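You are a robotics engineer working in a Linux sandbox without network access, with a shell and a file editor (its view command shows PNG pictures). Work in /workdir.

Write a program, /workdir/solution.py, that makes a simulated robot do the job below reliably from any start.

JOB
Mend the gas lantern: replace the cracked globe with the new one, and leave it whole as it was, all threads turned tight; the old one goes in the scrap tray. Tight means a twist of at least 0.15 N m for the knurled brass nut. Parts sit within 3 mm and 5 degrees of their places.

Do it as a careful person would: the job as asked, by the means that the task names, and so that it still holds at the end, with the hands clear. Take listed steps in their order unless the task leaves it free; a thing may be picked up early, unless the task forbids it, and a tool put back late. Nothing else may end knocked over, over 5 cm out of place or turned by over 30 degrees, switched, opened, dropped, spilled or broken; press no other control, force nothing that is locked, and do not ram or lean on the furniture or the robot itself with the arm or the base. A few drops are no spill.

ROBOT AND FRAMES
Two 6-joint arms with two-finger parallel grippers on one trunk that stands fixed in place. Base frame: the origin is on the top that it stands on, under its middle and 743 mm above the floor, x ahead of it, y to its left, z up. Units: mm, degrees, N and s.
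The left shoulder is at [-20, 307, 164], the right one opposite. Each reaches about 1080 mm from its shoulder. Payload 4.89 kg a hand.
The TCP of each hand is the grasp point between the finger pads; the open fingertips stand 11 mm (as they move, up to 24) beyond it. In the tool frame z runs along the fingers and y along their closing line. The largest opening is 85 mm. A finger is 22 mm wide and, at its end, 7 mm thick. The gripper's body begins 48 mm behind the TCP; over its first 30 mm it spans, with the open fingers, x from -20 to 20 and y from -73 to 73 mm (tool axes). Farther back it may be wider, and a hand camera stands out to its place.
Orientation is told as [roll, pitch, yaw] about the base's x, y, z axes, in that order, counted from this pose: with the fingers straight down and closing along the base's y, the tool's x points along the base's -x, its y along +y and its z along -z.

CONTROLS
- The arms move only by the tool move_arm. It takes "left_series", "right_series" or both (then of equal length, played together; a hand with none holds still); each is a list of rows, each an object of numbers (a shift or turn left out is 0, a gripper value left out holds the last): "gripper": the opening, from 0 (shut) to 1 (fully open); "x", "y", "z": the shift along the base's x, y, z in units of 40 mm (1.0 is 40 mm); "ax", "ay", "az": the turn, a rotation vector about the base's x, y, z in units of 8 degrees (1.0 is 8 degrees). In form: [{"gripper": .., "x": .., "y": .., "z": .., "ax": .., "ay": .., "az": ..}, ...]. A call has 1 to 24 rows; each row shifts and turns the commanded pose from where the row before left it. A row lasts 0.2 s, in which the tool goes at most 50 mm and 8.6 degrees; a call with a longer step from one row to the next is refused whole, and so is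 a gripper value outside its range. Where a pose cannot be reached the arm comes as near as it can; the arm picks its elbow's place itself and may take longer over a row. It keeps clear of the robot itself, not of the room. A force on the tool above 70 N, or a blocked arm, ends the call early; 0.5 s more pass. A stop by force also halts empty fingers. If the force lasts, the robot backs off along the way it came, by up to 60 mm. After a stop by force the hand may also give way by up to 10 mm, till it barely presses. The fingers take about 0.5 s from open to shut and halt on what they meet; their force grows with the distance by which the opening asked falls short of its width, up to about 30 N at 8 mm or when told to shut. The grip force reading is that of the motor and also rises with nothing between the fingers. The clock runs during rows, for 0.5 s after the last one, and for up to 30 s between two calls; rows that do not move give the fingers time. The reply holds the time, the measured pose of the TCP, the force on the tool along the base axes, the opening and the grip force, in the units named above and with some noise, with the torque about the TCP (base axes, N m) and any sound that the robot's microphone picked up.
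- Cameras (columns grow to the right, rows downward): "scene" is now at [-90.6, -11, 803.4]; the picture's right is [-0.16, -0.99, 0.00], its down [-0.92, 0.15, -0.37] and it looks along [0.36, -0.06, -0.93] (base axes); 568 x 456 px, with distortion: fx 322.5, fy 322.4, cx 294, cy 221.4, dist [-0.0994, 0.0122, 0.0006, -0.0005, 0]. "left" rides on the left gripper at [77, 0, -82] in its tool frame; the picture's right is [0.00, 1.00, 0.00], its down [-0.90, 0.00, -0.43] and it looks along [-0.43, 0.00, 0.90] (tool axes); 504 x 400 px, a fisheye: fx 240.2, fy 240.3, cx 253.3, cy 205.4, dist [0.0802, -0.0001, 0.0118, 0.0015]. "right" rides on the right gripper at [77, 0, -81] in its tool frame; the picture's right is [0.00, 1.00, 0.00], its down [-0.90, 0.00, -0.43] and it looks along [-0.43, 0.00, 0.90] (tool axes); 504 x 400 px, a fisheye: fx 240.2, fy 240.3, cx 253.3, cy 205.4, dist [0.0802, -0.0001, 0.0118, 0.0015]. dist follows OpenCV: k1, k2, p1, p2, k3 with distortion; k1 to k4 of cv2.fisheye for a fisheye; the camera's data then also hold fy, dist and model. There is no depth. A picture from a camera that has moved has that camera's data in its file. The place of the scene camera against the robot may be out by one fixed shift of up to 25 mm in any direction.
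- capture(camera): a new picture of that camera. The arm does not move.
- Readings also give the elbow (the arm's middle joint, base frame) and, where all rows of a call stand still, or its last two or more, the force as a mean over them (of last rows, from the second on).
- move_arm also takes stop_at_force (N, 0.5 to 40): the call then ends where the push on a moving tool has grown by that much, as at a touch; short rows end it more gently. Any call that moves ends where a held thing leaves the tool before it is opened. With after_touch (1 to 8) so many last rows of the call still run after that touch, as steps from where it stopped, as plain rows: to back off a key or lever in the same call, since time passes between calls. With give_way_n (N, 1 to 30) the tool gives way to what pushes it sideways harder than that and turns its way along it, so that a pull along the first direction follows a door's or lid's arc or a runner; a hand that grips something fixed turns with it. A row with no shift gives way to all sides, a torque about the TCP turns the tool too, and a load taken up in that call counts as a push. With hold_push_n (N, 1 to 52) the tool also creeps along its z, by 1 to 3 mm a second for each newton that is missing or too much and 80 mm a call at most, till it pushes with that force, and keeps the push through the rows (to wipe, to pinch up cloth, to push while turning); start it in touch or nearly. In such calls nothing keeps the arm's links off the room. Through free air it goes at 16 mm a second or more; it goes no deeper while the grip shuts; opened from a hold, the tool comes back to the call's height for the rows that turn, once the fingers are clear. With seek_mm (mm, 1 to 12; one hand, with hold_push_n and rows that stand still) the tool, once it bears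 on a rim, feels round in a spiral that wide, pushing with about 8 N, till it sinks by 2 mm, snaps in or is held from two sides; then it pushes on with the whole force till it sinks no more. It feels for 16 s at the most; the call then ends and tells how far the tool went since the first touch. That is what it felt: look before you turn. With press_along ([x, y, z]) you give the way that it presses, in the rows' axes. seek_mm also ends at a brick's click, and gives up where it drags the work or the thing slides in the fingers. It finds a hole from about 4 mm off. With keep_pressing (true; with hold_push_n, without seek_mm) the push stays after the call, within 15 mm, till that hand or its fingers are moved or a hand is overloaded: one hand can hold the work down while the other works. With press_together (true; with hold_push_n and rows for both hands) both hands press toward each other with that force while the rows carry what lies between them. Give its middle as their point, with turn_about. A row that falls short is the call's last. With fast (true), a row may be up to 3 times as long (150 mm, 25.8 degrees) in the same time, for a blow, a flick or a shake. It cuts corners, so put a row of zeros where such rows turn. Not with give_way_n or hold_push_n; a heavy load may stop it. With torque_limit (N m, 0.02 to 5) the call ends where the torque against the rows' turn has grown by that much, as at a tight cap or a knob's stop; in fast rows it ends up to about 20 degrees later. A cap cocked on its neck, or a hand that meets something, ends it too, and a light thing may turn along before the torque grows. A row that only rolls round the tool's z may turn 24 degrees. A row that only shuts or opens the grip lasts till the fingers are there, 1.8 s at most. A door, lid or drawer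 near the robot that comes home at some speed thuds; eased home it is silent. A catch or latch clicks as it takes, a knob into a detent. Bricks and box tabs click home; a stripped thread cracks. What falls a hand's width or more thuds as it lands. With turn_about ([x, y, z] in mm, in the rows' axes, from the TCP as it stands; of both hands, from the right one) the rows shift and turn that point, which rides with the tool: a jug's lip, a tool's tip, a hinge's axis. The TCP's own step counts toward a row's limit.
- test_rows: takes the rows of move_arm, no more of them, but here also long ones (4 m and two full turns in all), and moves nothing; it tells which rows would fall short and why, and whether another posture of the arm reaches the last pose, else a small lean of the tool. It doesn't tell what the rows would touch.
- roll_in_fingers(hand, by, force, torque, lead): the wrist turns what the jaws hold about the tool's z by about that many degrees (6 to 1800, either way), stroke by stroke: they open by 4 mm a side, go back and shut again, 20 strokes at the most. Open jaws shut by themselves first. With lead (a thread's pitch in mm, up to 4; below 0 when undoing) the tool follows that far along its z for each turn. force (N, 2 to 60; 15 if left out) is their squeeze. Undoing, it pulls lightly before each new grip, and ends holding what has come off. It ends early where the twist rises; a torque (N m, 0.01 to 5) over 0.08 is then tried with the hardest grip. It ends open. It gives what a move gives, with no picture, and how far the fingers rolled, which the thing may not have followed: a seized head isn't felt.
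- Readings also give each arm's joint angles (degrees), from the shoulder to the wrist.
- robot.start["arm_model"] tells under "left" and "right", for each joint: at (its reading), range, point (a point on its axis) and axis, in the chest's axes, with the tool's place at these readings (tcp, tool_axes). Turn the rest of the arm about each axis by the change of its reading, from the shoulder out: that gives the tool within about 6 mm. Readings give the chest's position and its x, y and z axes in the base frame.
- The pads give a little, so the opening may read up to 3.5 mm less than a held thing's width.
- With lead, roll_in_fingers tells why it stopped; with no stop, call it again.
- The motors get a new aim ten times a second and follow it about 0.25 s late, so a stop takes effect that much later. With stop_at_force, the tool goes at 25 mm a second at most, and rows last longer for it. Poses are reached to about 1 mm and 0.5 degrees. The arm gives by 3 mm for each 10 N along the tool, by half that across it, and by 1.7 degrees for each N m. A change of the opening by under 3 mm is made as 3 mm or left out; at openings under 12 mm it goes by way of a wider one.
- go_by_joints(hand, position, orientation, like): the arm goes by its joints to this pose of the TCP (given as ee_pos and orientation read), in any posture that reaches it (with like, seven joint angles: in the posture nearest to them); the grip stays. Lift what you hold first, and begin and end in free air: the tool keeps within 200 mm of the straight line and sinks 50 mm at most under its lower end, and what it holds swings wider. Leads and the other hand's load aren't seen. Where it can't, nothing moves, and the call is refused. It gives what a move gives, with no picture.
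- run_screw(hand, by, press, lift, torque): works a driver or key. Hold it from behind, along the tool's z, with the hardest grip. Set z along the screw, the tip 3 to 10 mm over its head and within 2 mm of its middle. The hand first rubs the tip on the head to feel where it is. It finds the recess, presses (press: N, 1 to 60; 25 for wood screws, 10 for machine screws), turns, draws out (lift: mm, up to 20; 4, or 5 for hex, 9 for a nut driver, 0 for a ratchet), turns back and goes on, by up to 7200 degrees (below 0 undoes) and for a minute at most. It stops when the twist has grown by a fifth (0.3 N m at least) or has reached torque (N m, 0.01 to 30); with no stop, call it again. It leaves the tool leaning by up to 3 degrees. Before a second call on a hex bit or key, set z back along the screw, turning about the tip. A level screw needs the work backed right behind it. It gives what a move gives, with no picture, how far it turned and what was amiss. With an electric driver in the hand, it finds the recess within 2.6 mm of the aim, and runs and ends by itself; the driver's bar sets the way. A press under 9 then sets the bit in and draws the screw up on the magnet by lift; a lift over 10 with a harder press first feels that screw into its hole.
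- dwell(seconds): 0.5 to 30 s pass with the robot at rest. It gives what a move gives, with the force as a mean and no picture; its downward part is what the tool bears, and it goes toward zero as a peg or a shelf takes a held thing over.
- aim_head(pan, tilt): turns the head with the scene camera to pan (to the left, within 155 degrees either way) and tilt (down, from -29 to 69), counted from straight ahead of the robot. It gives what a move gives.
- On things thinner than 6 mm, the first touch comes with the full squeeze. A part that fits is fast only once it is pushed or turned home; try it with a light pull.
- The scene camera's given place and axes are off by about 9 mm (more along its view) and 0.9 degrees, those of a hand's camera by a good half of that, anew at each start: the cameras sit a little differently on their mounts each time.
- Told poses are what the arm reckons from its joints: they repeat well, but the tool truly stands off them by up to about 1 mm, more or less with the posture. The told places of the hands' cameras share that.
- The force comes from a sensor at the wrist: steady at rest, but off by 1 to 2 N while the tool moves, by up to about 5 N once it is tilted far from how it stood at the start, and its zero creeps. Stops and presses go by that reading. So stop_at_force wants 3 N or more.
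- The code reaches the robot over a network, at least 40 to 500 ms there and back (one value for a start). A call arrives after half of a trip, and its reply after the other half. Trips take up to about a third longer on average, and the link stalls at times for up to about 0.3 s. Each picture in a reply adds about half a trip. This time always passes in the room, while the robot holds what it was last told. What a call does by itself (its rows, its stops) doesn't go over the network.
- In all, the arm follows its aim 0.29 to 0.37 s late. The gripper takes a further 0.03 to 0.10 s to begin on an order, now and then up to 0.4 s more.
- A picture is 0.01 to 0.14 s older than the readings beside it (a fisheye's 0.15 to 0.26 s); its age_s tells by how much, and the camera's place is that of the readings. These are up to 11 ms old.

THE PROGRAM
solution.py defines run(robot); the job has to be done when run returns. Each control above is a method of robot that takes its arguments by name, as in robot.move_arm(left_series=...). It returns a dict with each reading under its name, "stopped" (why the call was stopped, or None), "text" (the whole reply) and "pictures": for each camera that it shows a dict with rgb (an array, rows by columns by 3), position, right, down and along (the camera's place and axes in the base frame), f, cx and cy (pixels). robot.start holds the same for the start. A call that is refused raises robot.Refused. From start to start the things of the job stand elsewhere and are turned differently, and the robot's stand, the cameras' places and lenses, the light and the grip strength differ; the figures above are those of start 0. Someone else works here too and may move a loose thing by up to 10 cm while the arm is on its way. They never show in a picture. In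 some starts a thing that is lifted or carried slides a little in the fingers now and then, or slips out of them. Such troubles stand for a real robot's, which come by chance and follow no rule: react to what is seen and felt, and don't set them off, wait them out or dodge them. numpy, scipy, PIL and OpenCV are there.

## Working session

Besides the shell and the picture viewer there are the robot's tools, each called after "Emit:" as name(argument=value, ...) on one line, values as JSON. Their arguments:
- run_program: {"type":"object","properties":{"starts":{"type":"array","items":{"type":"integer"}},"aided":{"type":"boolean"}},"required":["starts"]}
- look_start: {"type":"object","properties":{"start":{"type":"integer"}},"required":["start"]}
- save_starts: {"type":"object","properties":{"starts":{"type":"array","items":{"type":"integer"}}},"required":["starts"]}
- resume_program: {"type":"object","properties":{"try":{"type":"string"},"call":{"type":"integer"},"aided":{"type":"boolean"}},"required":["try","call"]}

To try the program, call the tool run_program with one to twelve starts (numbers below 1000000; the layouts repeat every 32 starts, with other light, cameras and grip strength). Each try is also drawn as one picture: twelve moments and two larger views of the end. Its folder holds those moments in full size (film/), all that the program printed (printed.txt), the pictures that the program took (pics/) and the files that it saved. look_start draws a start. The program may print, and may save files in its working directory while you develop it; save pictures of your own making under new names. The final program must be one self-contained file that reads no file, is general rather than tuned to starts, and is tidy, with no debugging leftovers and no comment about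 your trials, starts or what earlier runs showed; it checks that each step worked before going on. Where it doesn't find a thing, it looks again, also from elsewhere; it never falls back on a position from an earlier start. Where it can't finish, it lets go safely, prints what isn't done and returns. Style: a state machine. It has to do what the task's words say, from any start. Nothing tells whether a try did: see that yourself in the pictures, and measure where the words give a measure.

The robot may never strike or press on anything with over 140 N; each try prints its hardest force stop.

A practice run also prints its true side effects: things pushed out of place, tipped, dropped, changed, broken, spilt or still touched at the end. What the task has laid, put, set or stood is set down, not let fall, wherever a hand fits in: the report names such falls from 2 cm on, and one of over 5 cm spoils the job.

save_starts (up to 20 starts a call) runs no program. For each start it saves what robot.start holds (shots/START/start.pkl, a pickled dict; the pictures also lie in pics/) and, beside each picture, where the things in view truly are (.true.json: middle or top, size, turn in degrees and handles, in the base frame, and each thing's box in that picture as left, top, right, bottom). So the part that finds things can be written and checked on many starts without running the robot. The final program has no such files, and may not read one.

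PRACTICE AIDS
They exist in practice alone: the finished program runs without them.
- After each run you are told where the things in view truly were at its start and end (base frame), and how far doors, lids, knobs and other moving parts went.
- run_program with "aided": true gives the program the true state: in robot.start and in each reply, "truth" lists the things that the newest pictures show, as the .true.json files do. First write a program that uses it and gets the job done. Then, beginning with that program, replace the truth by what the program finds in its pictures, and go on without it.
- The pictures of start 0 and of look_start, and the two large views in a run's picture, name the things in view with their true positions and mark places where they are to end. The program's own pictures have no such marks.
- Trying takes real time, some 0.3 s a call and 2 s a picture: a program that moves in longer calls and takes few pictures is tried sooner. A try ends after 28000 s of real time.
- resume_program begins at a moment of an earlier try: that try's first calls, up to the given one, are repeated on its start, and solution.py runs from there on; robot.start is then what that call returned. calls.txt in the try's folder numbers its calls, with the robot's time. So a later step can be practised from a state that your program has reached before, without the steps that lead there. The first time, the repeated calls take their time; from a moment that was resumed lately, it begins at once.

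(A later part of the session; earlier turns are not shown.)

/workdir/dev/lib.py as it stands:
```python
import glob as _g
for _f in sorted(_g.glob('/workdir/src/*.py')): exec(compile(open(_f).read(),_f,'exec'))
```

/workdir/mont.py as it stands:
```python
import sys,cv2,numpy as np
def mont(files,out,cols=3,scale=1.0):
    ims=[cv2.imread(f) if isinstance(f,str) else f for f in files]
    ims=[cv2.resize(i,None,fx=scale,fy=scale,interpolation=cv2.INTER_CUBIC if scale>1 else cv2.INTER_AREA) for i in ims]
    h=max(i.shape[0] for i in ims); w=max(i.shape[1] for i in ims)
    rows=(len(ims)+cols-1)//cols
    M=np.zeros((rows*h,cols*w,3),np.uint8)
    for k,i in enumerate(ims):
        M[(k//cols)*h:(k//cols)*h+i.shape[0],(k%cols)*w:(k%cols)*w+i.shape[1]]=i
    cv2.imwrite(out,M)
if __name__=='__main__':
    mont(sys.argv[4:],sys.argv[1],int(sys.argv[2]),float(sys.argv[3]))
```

```bash
cd /workdir; cat src/h_job.py
```

```text
# ------------------------------------------------------------------- skills

class Worker:
    """The handwork that the job is made of. Each skill raises Trouble where it does not work."""

    LOOKOUTS = [(200, -280), (200, 280), (200, 0), (0, -200), (0, 200), (420, -220), (420, 220)]

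    def __init__(self, robot):
        self.scene = Scene()
        self.rig = Rig(robot, self.scene)
        self.puts_tried = 0

    def glance_round(self, hand):
        """Pictures from where the hand is: straight down, then ever farther across the table."""
        views = [self.rig.look(hand)]
        wrist, facing = hand.aim + Arm.TOOL * UP, bearing(-hand.aim)
        level = hand.arm.stance_at(hand.aim, np.clip(wrap(facing - hand.arm.heading(*hand.stance[:2])), -165, 165))
        for lean in (0, 22, 45):
            axes = turn(lean * compass(facing - 90)) @ hand.arm.pose(level)[1]
            if self.rig.slip_past(hand, hand.arm.stance(wrist + Arm.TOOL * axes[:, 2], axes)):
                views.append(self.rig.look(hand))
        self.rig.slip_past(hand, level)
        return views

    def arcs_over_lantern(self, hands, heights, opening):
        """For each hand that can turn over the lantern (cost, hand, least twist, most twist), the best first."""
        found = []
        for hand in hands:
            low, high, room = self.rig.free_arc(hand, heights, opening)
            if high - low >= 60:
                stance = hand.arm.stance_at(self.scene.on_axis(heights[0]), hand.stance[3])
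                found.append((self.rig.effort(hand, stance, room) - 0.2 * (high - low), hand, low, high))
        if not found:
            raise Trouble("no hand has room to turn over the lantern")
        return sorted(found, key=lambda arc: arc[0])

    def calibrate(self, hands):
        """Measure the camera mount of one of these hands on the lantern; returns the hand and its views."""
        _, hand, low, high = self.arcs_over_lantern(hands, (275, 400), FULL_OPENING)[0]
        twists = (low + high) / 2 + np.array([-1, 0, 1]) * min(120, (high - low) / 2)
        hand.grip(FULL_OPENING)
        views = []
        for height, twist in zip(np.repeat([400, 275], 3), [*twists, *twists[::-1]]):
            self.rig.go([Option(0, hand, [hand.arm.stance_at(self.scene.on_axis(height), twist)])])
            views.append(self.rig.look(hand))
        self.scene.fit_mount(views)
        return hand, views

    def touch_nut(self, hand):
        """The z of the top of the lantern's nut, by a touch of the shut fingertips."""
        lowest = self.scene.nut.top + (TOUCH_DEPTH - 18) * UP
        hand.grip(0)
        stance = hand.arm.stance_at(lowest, hand.stance[3])
        self.rig.go([Option(0, hand, [raised(stance, 45), stance])])
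        if not hand.feel(lowest, force=4.0, shift=2.5):
            self.scene.lose(self.scene.lantern)
            raise Trouble("the fingers did not meet the lantern's top")
        height = hand.position[2] - TOUCH_DEPTH
        hand.rise()
        return height

    def hunt(self, thing):
        """Look for a thing from above its last place, and then from all over the table."""
        scene = self.scene
        targets = list(self.LOOKOUTS)
        if thing.pose is not None:
            targets = [thing.pose] * 2 + sorted(targets, key=lambda target: level_distance(target, thing.pose))
        for count, target in enumerate(targets):
            try:
                view = self.rig.look_from_above(target)
            except Trouble:
                continue
            thing.views = thing.views[-5:] + [view]
            if (scene.locate(thing, thing.views, anywhere=thing.pose is None or count > 0)
                    if self.rig.active.calibrated else scene.spot_lantern([view])):
                return
        scene.lose(thing)
        raise Trouble(f"the {thing.name} is not to be seen")

    def confirm(self, thing, view, tolerance):
        """Check that a thing is where it was, and return the little that it is off by."""
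        thing = self.scene.lantern if thing in self.scene.mounted else thing
        before = thing.top
        if not self.scene.locate(thing, [view]):
            self.scene.lose(thing, [view])
            raise Trouble(f"the {thing.name} is no longer in its place")
        if level_distance(thing.top, before) > tolerance:
            raise Trouble(f"the {thing.name} has moved")
        return thing.top - before

    def plan_grasp(self, part, goals):
        """Options of one hand, made ready for it, to take a part so that it can be put at one of the goals."""
        options = []
        for hand, pitch in itertools.product(self.rig.hands, (0, 15, -15, 30, -30)):
            ends = [option.cost for goal in goals[:5] for option in self.rig.options(hand, part, goal, part.hold(pitch))]
            for option in self.rig.options(hand, part, part.pose, part.hold(pitch)) if ends else []:
                option.cost += min(ends) + (16 + 0.4 * abs(pitch) if pitch else 0) + (0 if hand.calibrated else 12)
                options.append(option)
        if not options:
            raise Trouble(f"no hand can take the {part.name} to its place")
        hand = min(options, key=lambda option: option.cost).hand
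        if not hand.calibrated:
            self.calibrate([hand])
            hand.calibrated = True
        return [option for option in options if option.hand is hand]

    def reach(self, part, options):
        """Bring the open fingers down round a part, looking before and after."""
        hand = options[0].hand
        hand.grip(part.opening)
        hold = self.rig.go(options).hold
        self.confirm(part, self.rig.look(hand), 10)
        position, axes = tool_at(part.pose, hold)
        hand.move(at_height(position, hand.aim[2]), axes)
        if hand.feel(position):
            raise Trouble(f"the fingers met something on their way to the {part.name}")
        self.confirm(part, self.rig.look(hand), 5)
        hand.move(at_height(tool_at(part.pose, hold)[0], position[2]))
        return hand

    def lift(self, hand, part):
        """Lift the clamped part into free air, unless more than its own weight comes with it."""
        start, self.puts_tried = hand.aim, 0
        hand.note_hold(part)
        self.measure_hold(hand, self.rig.look(hand, tare=False), standing=True)
        hand.play(hand.line(start + 10 * UP, shift=3.0) + pause(3))
        if hand.force[2] < -5.5:
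            hand.part = None
            hand.move(start, shift=3.0)
            raise Trouble(f"the {part.name} does not come free")
        self.scene.mounted.pop(part, None)
        self.scene.restack()
        self.check_grip(hand)
        hand.rise()
        self.measure_hold(hand, self.rig.look(hand))

    def check_grip(self, hand):
        if not hand.spans(hand.part):
            raise Trouble(f"the {hand.part.name} has slipped out of the fingers")

    def measure_hold(self, hand, view, standing=False, freedom=None):
        """See how the part sits in the fingers. While it stands its height is known; later it may slide down."""
        self.check_grip(hand)
        part = hand.part
        pose, score = part.fit([view], part.pose, 3, 3, (0,) if standing else range(-15, 7, 3), freedom)
        if score >= part.scores[0]:
            part.pose = part.ranged(pose, view, part.top, UP if standing else at_height(view.place - part.top, 0))
            hand.note_hold(part)

    def lower(self, hand, height, tolerance):
        """Feel the held part down till its foot stands at this height."""
        def gap():
            return hand.held_pose[2] - height

        for push in (0, 7, 7):
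            if push:
                hand.play(pause(6), hold_push_n=push, press_along=[0, 0, -1])
            if not (gap() > 8 and hand.feel(hand.aim - (gap() - 6) * UP)
                    or hand.feel(hand.aim - (gap() + tolerance + 5) * UP, shift=2.0)):
                raise Trouble(f"the {hand.part.name} found nothing to stand on")
            self.check_grip(hand)
            if gap() > tolerance - 1:
                self.measure_hold(hand, self.rig.look(hand, tare=False), freedom=(3, 0, 0))
            if gap() <= tolerance:
                return
        raise Trouble(f"the {hand.part.name} does not go down into its place")

    def put(self, hand, goals, support):
        """Stand the held part at one of the goals, which are on the support, or on the table without one."""
        scene, part = self.scene, hand.part
        spin_cost = 0.2 if part is scene.hood and support is scene.lantern else 0.0
        options = []
        for rank, goal in enumerate(goals):
            for option in self.rig.options(hand, part, goal, hand.hold, spin_cost):
                option.cost += 5 * np.sqrt(rank)
                options.append(option)
        foot = self.rig.go(options).pose[:3]
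        view = self.rig.look(hand)
        self.measure_hold(hand, view)
        if support:
            foot = foot + self.confirm(support, view, 10)
        position, axes = tool_at(upright(foot, part.pose[5]), hand.hold)
        hand.move(at_height(position, hand.aim[2]), axes)
        self.lower(hand, foot[2], 3.0 if support is scene.lantern else 8.0)
        part.pose = upright(foot, part.pose[5])
        scene.lose(part)
        hand.let_go(part.opening)
        hand.rise()
        view = self.rig.look(hand)
        self.confirm(part, view, np.inf)
        if support:
            self.confirm(support, view, np.inf)

    def transfer(self, part, goals, support=None):
        """Bring a part to one of the goals. A hold that has failed twice is given up for a fresh one."""
        hand = self.rig.active
        if hand.part is part and self.puts_tried >= 2:
            self.puts_tried = 0
            self.put(hand, self.spare_spots(part), None)
        if hand.part is not part:
            hand = self.reach(part, self.plan_grasp(part, goals))
            hand.clamp(part)
            self.lift(hand, part)
        self.puts_tried += 1
        self.put(hand, goals, support)

    def spare_spots(self, part):
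        return self.scene.table_spots(part, [hand.arm.shoulder for hand in self.rig.hands])

    def reach_nut(self, undoing):
        """Bring a hand round the nut, at the start of its stroke; returns the hand and the stroke's twists."""
        scene, nut = self.scene, self.scene.nut
        height, lift = scene.mounted[nut] + nut.grip_height, scene.lift_at(nut.pose)
        hands = [hand for hand in self.rig.hands if hand.calibrated]
        _, hand, *arc = self.arcs_over_lantern(hands, (height, height + lift), nut.opening)[0]
        first, last = (hand.arm.stance_at(scene.on_axis(height), twist) for twist in (arc if undoing else arc[::-1]))
        hold = hold_of(nut.pose, *hand.arm.pose(first))
        self.reach(nut, [Option(0, hand, [raised(first, lift), first, last, raised(last, lift)], hold=hold)])
        return hand, first[3], last[3]

    def regrip_nut(self, hand, twist):
        """Let go of the nut, roll back to this twist and take the nut again."""
        nut = self.scene.nut
        hand.let_go(nut.width + 12)
        rise = nut.pose[2] + nut.grip_height - hand.aim[2]
        hand.play(hand.roll(twist - hand.stance[3], rise=rise) + pause(3))
        hand.tare()
        hand.clamp(nut)

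    def note_turn(self, angle):
        scene = self.scene
        scene.mount(scene.nut, np.clip(scene.mounted[scene.nut] + angle / 360 * THREAD_PITCH, NUT_TIGHT, NUT_LOOSE))

    def unscrew(self):
        """Turn the nut till a light pull lifts it. Each stroke presses down, so that the lantern stands firm."""
        nut = self.scene.nut
        hand, first, last = self.reach_nut(undoing=True)
        stroke = last - first
        hand.clamp(nut)
        hand.play(pause(4) + hand.roll(60, step=10), hold_push_n=15)
        for _ in range(int(MOST_TURNING / stroke)):
            self.regrip_nut(hand, first)
            hand.play([row(-2 * UP)] + hand.roll(stroke, rise=stroke / 360 * THREAD_PITCH)
                      + [row(), row(3.2 * UP)] + pause(2))
            self.note_turn(stroke)
            if hand.force[2] > -2:
                hand.play([row(1.5 * UP)] + pause(2))
            if hand.force[2] > -2:
                nut.pose = upright(hand.position - nut.grip_height * UP)
                self.lift(hand, nut)
                return
        raise Trouble("the nut does not come off its thread")

    def screw_down(self):
        """Run the nut down its thread and draw it tight; returns the torque that it took."""
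        scene, nut = self.scene, self.scene.nut
        hand, first, last = self.reach_nut(undoing=False)
        for _ in range(int(MOST_TURNING / (first - last))):
            self.regrip_nut(hand, first)
            step = 22 if scene.mounted[nut] > NUT_TIGHT + 2 else 9
            ran_free = hand.play(pause(2) + hand.roll(last - first, step), hold_push_n=8, torque_limit=0.12)
            self.note_turn(hand.stance[3] - first)
            torque = 0.0 if ran_free else self.draw_tight(hand, first)
            if torque > TIGHT_TORQUE:
                scene.mount(nut, NUT_TIGHT)
                hand.let_go(nut.opening)
                hand.rise()
                return torque
        raise Trouble("the nut does not get tight")

    def draw_tight(self, hand, twist):
        """Turn on in small steps under a firm push; returns the torque that two readings reached."""
        self.regrip_nut(hand, min(twist, hand.stance[3] + 60))
        hand.play([row(-4.2 * UP)])
        torques = [0.0, 0.0]
        while len(torques) < 17 and torques[-2] <= TIGHT_TORQUE:
            hand.play(hand.roll(-4))
            torques = sorted(torques + [hand.torque])
        return torques[-2]

    def back_off(self):
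        """After a setback: let go of what is not held, and rise into free air."""
        hand, part = self.rig.active, self.rig.active.part
        hand.rest()
        if part and not hand.spans(part):
            part.pose = upright(at_height(hand.held_pose, self.scene.table), part.pose[5])
            self.scene.lose(part)
            hand.let_go(part.opening)
        elif not part and hand.clamped:
            hand.let_go(hand.clamped.opening)
        hand.rise()


# ------------------------------------------------------------ state machine

class State(Enum):
    LOOK_ROUND = "find the lantern"
    CALIBRATE = "measure the lantern's place and height"
    FIND_THINGS = "find the scrap tray and the new globe"
    UNSCREW = "unscrew the nut"
    NUT_ASIDE = "set the nut aside"
    HOOD_ASIDE = "set the hood aside"
    SCRAP_GLOBE = "put the cracked globe in the scrap tray"
    FIT_GLOBE = "fit the new globe"
    FIT_HOOD = "put the hood back"
    FIT_NUT = "put the nut back"
    TIGHTEN = "tighten the nut"
    INSPECT = "check the finished work"
    WITHDRAW = "take the hands clear"
    RECOVER = "get over a setback"
    GIVE_UP = "let go safely"
    DONE = "done"


class Job:
    """The state machine. Each state has a method of its name, which returns the next state."""

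    MOST_SETBACKS = 7

    def __init__(self, robot):
        self.errors = (Trouble, robot.Refused)
        self.worker = Worker(robot)
        self.scene, self.rig = self.worker.scene, self.worker.rig
        self.step = State.LOOK_ROUND
        self.setbacks = dict.fromkeys(State, 0)
        self.may_redo = True

    def run(self):
        state = self.step
        while state is not State.DONE:
            if state not in (State.RECOVER, State.GIVE_UP):
                self.step = state
            self.rig.variety = 10.0 * max(self.setbacks[self.step] - 1, 0)
            try:
                state = getattr(self, state.name.lower())()
            except self.errors as trouble:
                print(f"Setback in trying to {self.step.value}: {trouble}.")
                self.setbacks[self.step] += 1
                state = State.RECOVER if self.setbacks[self.step] <= self.MOST_SETBACKS else State.GIVE_UP

    def look_round(self):
        scene = self.scene
        scene.overview = [view for hand in self.rig.hands for view in self.worker.glance_round(hand)]
        found = scene.spot_lantern(scene.overview)
        scene.spot_leaflet(scene.overview, margin=20)
        if not found:
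            self.worker.hunt(scene.lantern)
        return State.CALIBRATE

    def calibrate(self):
        scene = self.scene
        hand, views = self.worker.calibrate(self.rig.hands)
        scene.table = self.worker.touch_nut(hand) - NUT_TIGHT - NUT.height
        scene.fit_mount(views)
        hand.calibrated = True
        scene.overview = [view for view in scene.overview if view.mount is hand.mount] + views
        scene.spot_leaflet(scene.overview, margin=5)
        return State.FIND_THINGS

    def find_things(self):
        scene = self.scene
        for thing in (scene.tray, scene.new_globe):
            if thing.pose is None and not scene.locate(thing, scene.overview, anywhere=True):
                self.worker.hunt(thing)
        self.worker.plan_grasp(scene.old_globe, scene.tray_spots())
        self.worker.plan_grasp(scene.new_globe, scene.seat_of(scene.new_globe))
        return State.UNSCREW

    def unscrew(self):
        if self.scene.nut in self.scene.mounted:
            self.worker.unscrew()
        return State.NUT_ASIDE

    def nut_aside(self):
        self._take_off(self.scene.nut)
        return State.HOOD_ASIDE

    def hood_aside(self):
        self._take_off(self.scene.hood)
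        return State.SCRAP_GLOBE

    def scrap_globe(self):
        scene, globe = self.scene, self.scene.old_globe
        if self.rig.active.part is globe or not scene.in_tray(globe):
            self.worker.transfer(globe, scene.tray_spots(), scene.tray)
        if not scene.in_tray(globe):
            raise Trouble("the cracked globe is not in the tray")
        return State.FIT_GLOBE

    def fit_globe(self):
        self._fit(self.scene.new_globe)
        return State.FIT_HOOD

    def fit_hood(self):
        self._fit(self.scene.hood)
        return State.FIT_NUT

    def fit_nut(self):
        self._fit(self.scene.nut)
        return State.TIGHTEN

    def tighten(self):
        scene = self.scene
        torque = self.worker.screw_down()
        gap = self.worker.touch_nut(self.rig.active) - scene.nut.top[2]
        print(f"The nut took {torque:.2f} N m and is {abs(gap):.1f} mm from its first height.")
        return State.INSPECT if gap < 2.5 else self._redo(State.UNSCREW)

    def inspect(self):
        scene = self.scene
        for thing in (scene.lantern, scene.tray, scene.old_globe):
            self.worker.hunt(thing)
        return State.WITHDRAW if scene.in_tray(scene.old_globe) else self._redo(State.SCRAP_GLOBE)

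    def withdraw(self):
        for hand in self.rig.hands:
            if hand.aim[2] < self.scene.table + 340:
                self.rig.slip_past(hand, raised(hand.stance, self.scene.table + 400 - hand.aim[2]))
        print("The lantern is mended and the cracked globe is in the scrap tray.")
        return State.DONE

    def recover(self):
        self.worker.back_off()
        for thing in self.scene.things:
            if thing.lost:
                self.worker.hunt(thing)
        return self.step

    def give_up(self):
        for action in (self.worker.back_off, self._set_down, self.worker.back_off):
            try:
                action()
            except self.errors as trouble:
                print(f"Setback in letting go: {trouble}.")
        steps = list(State)
        undone = steps[steps.index(self.step):steps.index(State.WITHDRAW)] or [self.step]
        print("Not done: " + "; ".join(step.value for step in undone) + ".")
        return State.DONE

    def _take_off(self, part):
        if part in self.scene.mounted or self.rig.active.part is part:
            self.worker.transfer(part, self.worker.spare_spots(part))

    def _fit(self, part):
        if not self.scene.is_seated(part):
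            self.worker.transfer(part, self.scene.seat_of(part), self.scene.lantern)
        if not self.scene.is_seated(part):
            raise Trouble(f"the {part.name} does not sit in its place")

    def _redo(self, state):
        """Go back to an earlier state, but only once."""
        may_redo, self.may_redo = self.may_redo, False
        return state if may_redo else State.GIVE_UP

    def _set_down(self):
        """Stand a held part on a free place, or failing that on whatever is under it."""
        hand = self.rig.active
        try:
            if hand.part:
                self.worker.put(hand, self.worker.spare_spots(hand.part), None)
        finally:
            if hand.part:
                hand.feel(hand.aim - (hand.held_pose[2] - self.scene.table) * UP)
                hand.let_go(hand.part.opening)


def run(robot):
    Job(robot).run()
```

```bash
cd /workdir; cat dev/tail.py; cat dev/seg; cat dev/dv.py; cat dev/fake.py; ls; ls tries 2>/dev/null | tail -20
```

```text
import pickle, time
NAMES={'lantern':'gas lantern tank','nut':'knurled brass nut','hood':'lantern hood','cracked globe':'cracked globe','new globe':'new globe','scrap tray':'lantern scrap'}
HT={'lantern':214,'nut':18,'hood':42,'cracked globe':70,'new globe':70,'scrap tray':8}
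np.set_printoptions(precision=1,suppress=True,linewidth=200)
class Spy:
    def __init__(s,r):
        s.r=r; s.start=r.start; s.Refused=r.Refused; s.T={}; s.n=0; s.log=open('calls.log','w'); s.t=0; s.note(r.start,'start'); s.k=0
    def say(s,*a): print('#',s.n,*a,file=s.log,flush=True)
    def note(s,rep,name):
        ch=[]; s.t=rep.get('t',s.t)
        for t in rep.get('truth') or []:
            o=s.T.get(t['name']); c=t.get('centre',t.get('top'))
            if o is None or np.abs(np.subtract(o.get('centre',o.get('top')),c)).max()>0 or o.get('tilt')!=t.get('tilt') or o.get('yaw')!=t.get('yaw'): ch.append((t['name'].split()[-2][:3]+t['name'].split()[-1],[int(v) for v in c],t.get('yaw'),t.get('tilt')))
            s.T[t['name']]=t
        ex=[x for x in rep['text'].split('\n') if not x.startswith(('left_','right_','left joints','right joints','chest','head','t:'))]
        h='left' if 'left' in name else 'right'
        print(s.n,name,rep.get('t'),*[rep.get(h+'_'+k) for k in('ee_pos','orientation','wrist_force','torque','gripper_width')] if 'move' in name else '',ch,ex,file=s.log,flush=True)
    def __getattr__(s,name):
        def f(**kw):
            rep=getattr(s.r,name)(**kw); s.n+=1; s.note(rep,name+' '+' '.join(k if 'series' in k else f'{k}={v}' for k,v in kw.items()))
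            if name=='capture': s.pic=rep['pictures'][kw['camera']]
            return rep
        return f
def spy_on(obj,name,after=None,before=None):
    f=getattr(obj,name)
    def g(*a,**k):
        if before: before(*a,**k)
        r=f(*a,**k)
        if after: after(r,*a,**k)
        return r
    setattr(obj,name,g)
def extra(job,R): pass
def run(robot):
    R=Spy(robot); job=Job(R); sc=job.scene; t0=time.time()
    def err(thing,pose):
        t=R.T.get(NAMES[thing.name])
        return pose[:3] if t is None else pose[:3]+HT[thing.name]/2*axis_of(pose)-t.get('centre',t.get('top'))
    def saved(v,hand,**k):
        pickle.dump(dict(pic=R.pic,hand=hand.name,position=hand.position,axes=hand.axes,opening=hand.opening,truth=dict(R.T),tag=job.step.name,mount=hand.mount.copy(),free=v.free_depth.astype(np.float16),table=sc.table,poses={t.name:t.pose for t in sc.things},mounted={p.name:h for p,h in sc.mounted.items()},held=hand.part and hand.part.name),open(f'v{R.n:03d}_{job.step.name}.pkl','wb'))
    spy_on(job.rig,'look',saved)
    for t in sc.things:
        spy_on(t,'fit',lambda r,views,centre,radius,*a,t=t,**k:R.say('FIT',job.step.name,t.name.replace(' ','_'),'r%d'%radius,'v%d'%len(views),'%.2f'%r[1],*err(t,r[0]).round(1),'tilt %.1f'%np.hypot(*r[0][3:5]),R.T.get(NAMES[t.name],{}).get('tilt')))
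    spy_on(sc,'spot_lantern',lambda r,v:R.say('SPOT',r,r and err(sc.lantern,sc.lantern.pose)))
    spy_on(sc,'fit_mount',lambda r,v:R.say('MOUNT',v[0].mount,err(sc.lantern,sc.lantern.pose),'table %.1f'%sc.table,*['%.2f'%sc.lantern.shape.match([x],sc.lantern.pose[None])[0] for x in v]))
    G=globals(); old_tent=tent
    def tent2(*a): R.say('LEAF',a[0],round(a[1]),R.T.get('lantern leaflet',{}).get('centre')); return old_tent(*a)
    G['tent']=tent2
    spy_on(job.rig,'travel',lambda r,h,st,*a:R.say('TRAVEL',h.name,r,st[0]))
    spy_on(job.rig,'slip_past',lambda r,h,st:r and R.say('SLIP',h.name,r,st))
    used=[]
    spy_on(job.worker,'lift',before=lambda h,p:used.append('%s%d'%(h.name[0],round(angle_between(h.axes[:,2],-UP)))))
    for s in list(State)[:-1]: spy_on(job,s.name.lower(),before=lambda s=s:R.say('STATE',s.name,R.t))
    extra(job,R)
    job.run(); print(*used,'%ds'%R.t)
#!/bin/bash
# seg RUN from to [width]
awk -v a=$2 -v b=$3 '{n=($1=="#")?$2:$1} n>=a && n<=b' /workdir/runs/$1/calls.log | grep -vE "dwell.*\[\] \[\]|capture.*None \[\]|r130|every row is in|TRAVEL.*True" | sed -E 's/stop_at_force=/F/; s/\(left hand\)|\(right hand\)|stopped in row|press_along=\[0, 0, -1\]|FIT [A-Z_]+ //g' | /workdir/dev/lg ${4:-170}
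from lib import *
import pickle,glob,os,sys,time
sys.path.insert(0,'/workdir')
from mont import mont
np.set_printoptions(precision=1,suppress=True,linewidth=200)
NAMES={'lantern':'gas lantern tank','nut':'knurled brass nut','hood':'lantern hood','cracked globe':'cracked globe','new globe':'new globe','scrap tray':'lantern scrap'}
HT={'lantern':214,'nut':18,'hood':42,'cracked globe':70,'new globe':70,'scrap tray':8}
def load(f,n=None):
    if n is not None: f=glob.glob(f'/workdir/runs/{f}/v{n:03d}_*')[0]
    d=pickle.load(open(f,'rb')); v=View(d['pic'],d['mount']); v.free_depth=d['free'].astype(np.float32); v.d=d; v.f=f
    sc=v.sc=Scene(); sc.table=d['table']; v.N={t.name:t for t in sc.things}
    for t in sc.things: t.pose=d['poses'][t.name]
    sc.mounted={v.N[k]:h for k,h in d['mounted'].items()}
    if sc.lantern.pose is not None: sc.restack()
    return v
def tfoot(v,n):
    t=v.d['truth'][NAMES[n]]; return np.array(t.get('centre',t.get('top')),float)-HT[n]/2*UP
def draw(v,items,S=2,crop=None,mask=False,text=''):
    im=v.d['pic']['rgb'][:,:,::-1].copy()
    if mask:
        m=cv2.resize((v.free_depth<9000).astype(np.uint8),None,fx=2,fy=2,interpolation=0)>0; im[m]=im[m]*0.6+np.array([0,90,0])
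    im=cv2.resize(im,None,fx=S,fy=S,interpolation=cv2.INTER_CUBIC)
    for shape,pose in items:
        own,t,real=(p[0] for p in shape.outline(eyes_of(v,pose[None]),1.0)); P=to_base(pose,own[real]); px=v.project(P[v.shows(P)])
        for p in px: cv2.circle(im,tuple(np.round(((p+0.5)*S-0.5)*16).astype(int).tolist()),14,(0,255,0),-1,cv2.LINE_AA,4)
    if crop is not None:
        if np.isscalar(crop):
            c=v.project(to_base(items[0][1],items[0][0].patches.mean(0)[None]))[0].astype(int); c=np.clip(c,crop,[504-crop,400-crop]); crop=(c[0]-crop,c[1]-crop,c[0]+crop,c[1]+crop)
        im=im[int(crop[1]*S):int(crop[3]*S),int(crop[0]*S):int(crop[2]*S)].copy()
    cv2.putText(im,v.f.split('start')[1].replace('.pkl','')+' '+text,(3,14),0,0.45,(0,255,255),1)
    return im
def show(ims,cols): mont(ims,'/workdir/tmp/m1.png',cols,1)
if __name__=='__main__':
    show([draw(load(sys.argv[1],int(n)),[],float(sys.argv[3])) for n in sys.argv[4:]],int(sys.argv[2]))
from lay import *
class Sim(Fake):
    def __init__(s,n,seed=None):
        super().__init__(n); s.st={h:dict(p=np.array(s.start[h+'_ee_pos']),a=FINGERS_DOWN.copy(),w=85.) for h in('left','right')}; s.t=0; s.held=None; s.nut=202.; s.log=[]; s.rng=None if seed is None else np.random.default_rng(seed); s.parks=0
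    def reply(s,stopped=None,f=0,tq=0):
        r={'stopped':stopped,'t':s.t}
        for h,d in s.st.items():
            r.update({h+'_ee_pos':d['p'].copy(),h+'_orientation':Rotation.from_matrix(d['a']@FINGERS_DOWN).as_euler('xyz',degrees=True),h+'_gripper_width':d['w'],h+'_wrist_force':[0,0,f],h+'_torque':[0,0,tq]})
        return r
    def dwell(s,seconds): s.t+=seconds; return s.reply()
    def test_rows(s,**k):
        assert 1<=len(list(k.values())[0])<=24; return {}
    def move_arm(s,stop_at_force=None,torque_limit=None,**k):
        h='left' if 'left_series' in k else 'right'; d=s.st[h]; sc=s.sc; s.t+=.8
        for r in k[h+'_series']:
            s.t+=.2; v=np.array([r[c] for c in 'xyz'])*40; w=np.array([r['a'+c] for c in 'xyz'])*8
            assert np.linalg.norm(v)<=50 and np.linalg.norm(w)<=(24 if abs(unit(w)@d['a'][:,2])>.999 else 8.6),(v,w)
            p=d['p']+v; a=turn(w)@d['a']
            if 'gripper' in r:
                s.held=None; d['w']=r['gripper']*85
                for part in sc.parts:
                    if np.linalg.norm(s.T[part][:3]+part.grip_height*UP-p)<14 and d['w']<part.width and d['w']>0: d['w']=part.width; s.held=(h,part,hold_of(s.T[part],p,a))
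            d['p'],d['a']=p,a
            if s.held and s.held[0]==h:
                _,part,hold=s.held
                if part is sc.nut and level_distance(p,s.T[sc.lantern])<3 and abs(w[2])>3 and s.T[part][2]<s.z0+210:
                    s.nut=np.clip(s.nut+w[2]/360,201.9,208)
                    if s.nut<202 and torque_limit: return s.reply('torque')
                if part is sc.nut and s.nut<208: s.T[part][2]=s.z0+s.nut; continue
                F=a@hold[1].T; P=s.T[part]=pose_of(p-F@hold[0],F)
                floor=s.z0+(part.seat if level_distance(P,s.T[sc.lantern])<5 else 4 if level_distance(P,s.T[sc.tray])<45 else 0)
                if P[2]<floor:
                    if stop_at_force: d['p'][2]+=floor-P[2]
                    P[2]=floor
                    if stop_at_force: return s.reply('touch')
            elif stop_at_force and d['w']==0 and p[2]<s.z0+244.1: p[2]=s.z0+244.1; return s.reply('touch')
        return s.reply(f=-5*(s.nut<208 and bool(s.held)),tq=.3*(s.nut<202 and bool(s.held)))
class V:
    place=np.zeros(3); mount=None; colours={'wood':0}
    def shows(s,p): return np.ones(p.shape[:-1])
    def sample(s,a,p): return np.ones(p.shape[:-1])
    def project(s,p): return p
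def trial(n,seed=None):
    R=Sim(n,seed); ref=setup(n).scene; job=Job(R); sc=R.sc=job.scene; R.z0=ref.table; rig=job.rig
    R.T={a:b.pose.copy() for a,b in zip(sc.things,ref.things)}; moved=set()
    def look(hand,tare=True):
        hand.rest(); R.t+=.5
        if hand.part: hand.part.pose=hand.held_pose
        return V()
    def locate(t,views,anywhere=False):
        if R.rng and t not in moved and t in(sc.nut,sc.hood,sc.new_globe,sc.tray) and job.step.name.startswith(('FIT','SCRAP')) and R.T[t][2]<50:
            moved.add(t); r=90 if t is sc.tray else t.shape.radius
            for _ in range(50):
                p=R.T[t][:3]+R.rng.uniform(50,100)*compass(R.rng.uniform(0,360))
                if min(o(p) for o in sc.obstacles([t])+[pillar(h.arm.shoulder,85,0) for h in rig.hands])>r+3: R.T[t][:3]=p; R.log.append(f'mv-{t.name[:3]}{p[:2].astype(int)}'); break
        t.pose=R.T[t].copy(); t.lost=False; sc.mounted.pop(t,None)
        if t.pose[2]>50: sc.mounted[t]=t.seat
        sc.restack(); return True
    rig.look=look; sc.locate=locate; sc.spot_lantern=sc.fit_mount=lambda v:locate(sc.lantern,v)
    def leaf(v,margin):
        if n in LEAF: sc.leaflet=tent(at_height(LEAF[n],R.z0),LEAF[n][2],420,193,(53,264),margin)
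    sc.spot_leaflet=leaf
    for p in sc.parts: p.ranged=lambda pose,*a:pose; p.fit=lambda *a,p=p,**k:(R.T[p].copy(),1)
    f=job.worker.lift
    def lift(hand,part): R.log.append('%s:%s%d'%(part.name[:3],hand.name[0],round(angle_between(hand.axes[:,2],-UP)))); f(hand,part)
    job.worker.lift=lift; g=rig.slip_past
    def slip(h,st): ok=g(h,st); R.log.append(h.name[0].upper() if ok else 'x'); return ok
    rig.slip_past=slip
    import builtins,lib; lib.print=lambda m:R.log.append('['+m+']') if not m.startswith('The ') and 'has moved' not in m else None
    t=time.time(); job.run(); print(n,seed,'%ds cpu%d'%(R.t,time.time()-t),'yaw%d'%R.T[sc.hood][5],' '.join(R.log)[:420],flush=True)
if __name__=='__main__':
    for a in sys.argv[2:]: trial(int(a),None if sys.argv[1]=='-' else int(sys.argv[1])*100+int(a))
build
dev
lst.py
mont.py
old
pics
runs
shots
solution.py
src
start0
tmp
```

```bash
cd /workdir; cat runs/016_start31/printed.txt; grep STATE runs/016_start31/calls.log; grep -n "lantank" runs/016_start31/calls.log | sed -E 's/.*^//' | grep -oE "^[0-9]+:[0-9]+|\('lantank[^)]*\)" | paste - - | head -20; cat runs/016_start25/printed.txt; grep STATE runs/016_start25/calls.log
```

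```text
Setback in trying to put the hood back: there is no free way for the hand.
Setback in trying to put the hood back: there is no free way for the hand.
Setback in trying to tighten the nut: row 1 steps farther than a row can; nothing moved.
The nut took 0.28 N m and is 0.0 mm from its first height.
The lantern is mended and the cracked globe is in the scrap tray.
l0 r0 r0 l12 r0 r0 977s
# 0 STATE LOOK_ROUND 0.0
# 32 STATE CALIBRATE 32.0
# 64 STATE FIND_THINGS 101.1
# 91 STATE UNSCREW 142.9
# 138 STATE NUT_ASIDE 295.3
# 149 STATE HOOD_ASIDE 315.5
# 181 STATE SCRAP_GLOBE 385.1
# 210 STATE FIT_GLOBE 441.9
# 243 STATE FIT_HOOD 545.4
# 244 STATE RECOVER 549.4
# 246 STATE FIT_HOOD 582.5
# 247 STATE RECOVER 584.0
# 249 STATE FIT_HOOD 617.1
# 282 STATE FIT_NUT 683.2
# 318 STATE TIGHTEN 745.4
# 382 STATE RECOVER 901.7
# 384 STATE TIGHTEN 905.4
# 414 STATE INSPECT 956.6
# 427 STATE WITHDRAW 974.5
1:0	('lantank', [179, 113, 102], 136.0, 0)
148:107	('lantank', [179, 113, 102], 137.0, 0)
153:112	('lantank', [179, 114, 102], 137.0, 0)
156:115	('lantank', [178, 114, 102], 137.0, 0)
157:116	('lantank', [179, 113, 102], 137.0, 0)
160:119	('lantank', [179, 114, 102], 137.0, 0)
164:123	('lantank', [178, 114, 102], 138.0, 0)
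165:124	('lantank', [178, 114, 102], 137.0, 0)
469:314	('lantank', [177, 114, 102], 137.0, 0)
497:331	('lantank', [177, 115, 102], 137.0, 0)
498:332	('lantank', [176, 115, 102], 136.0, 0)
499:333	('lantank', [176, 114, 102], 136.0, 0)
501:335	('lantank', [176, 115, 102], 136.0, 0)
509:343	('lantank', [176, 114, 102], 136.0, 0)
510:344	('lantank', [176, 115, 102], 136.0, 0)
517:351	('lantank', [176, 114, 102], 136.0, 0)
518:352	('lantank', [176, 115, 102], 136.0, 0)
522:356	('lantank', [176, 114, 102], 136.0, 0)
523:357	('lantank', [176, 115, 102], 136.0, 0)
524:358	('lantank', [176, 114, 102], 138.0, 0)
Setback in trying to put the hood back: the left hand did not get where it was sent.
Setback in trying to put the hood back: the hood has moved.
The nut took 0.28 N m and is 0.3 mm from its first height.
The lantern is mended and the cracked globe is in the scrap tray.
l0 l0 l0 l0 l0 l0 l0 740s
# 0 STATE LOOK_ROUND 0.0
# 32 STATE CALIBRATE 28.1
# 64 STATE FIND_THINGS 87.4
# 64 STATE UNSCREW 87.4
# 111 STATE NUT_ASIDE 236.1
# 124 STATE HOOD_ASIDE 258.9
# 154 STATE SCRAP_GLOBE 311.4
# 183 STATE FIT_GLOBE 365.3
# 212 STATE FIT_HOOD 421.1
# 227 STATE RECOVER 449.8
# 235 STATE FIT_HOOD 460.0
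# 240 STATE RECOVER 466.4
# 242 STATE FIT_HOOD 471.1
# 272 STATE FIT_NUT 521.5
# 304 STATE TIGHTEN 577.0
# 360 STATE INSPECT 720.6
# 373 STATE WITHDRAW 737.6
```

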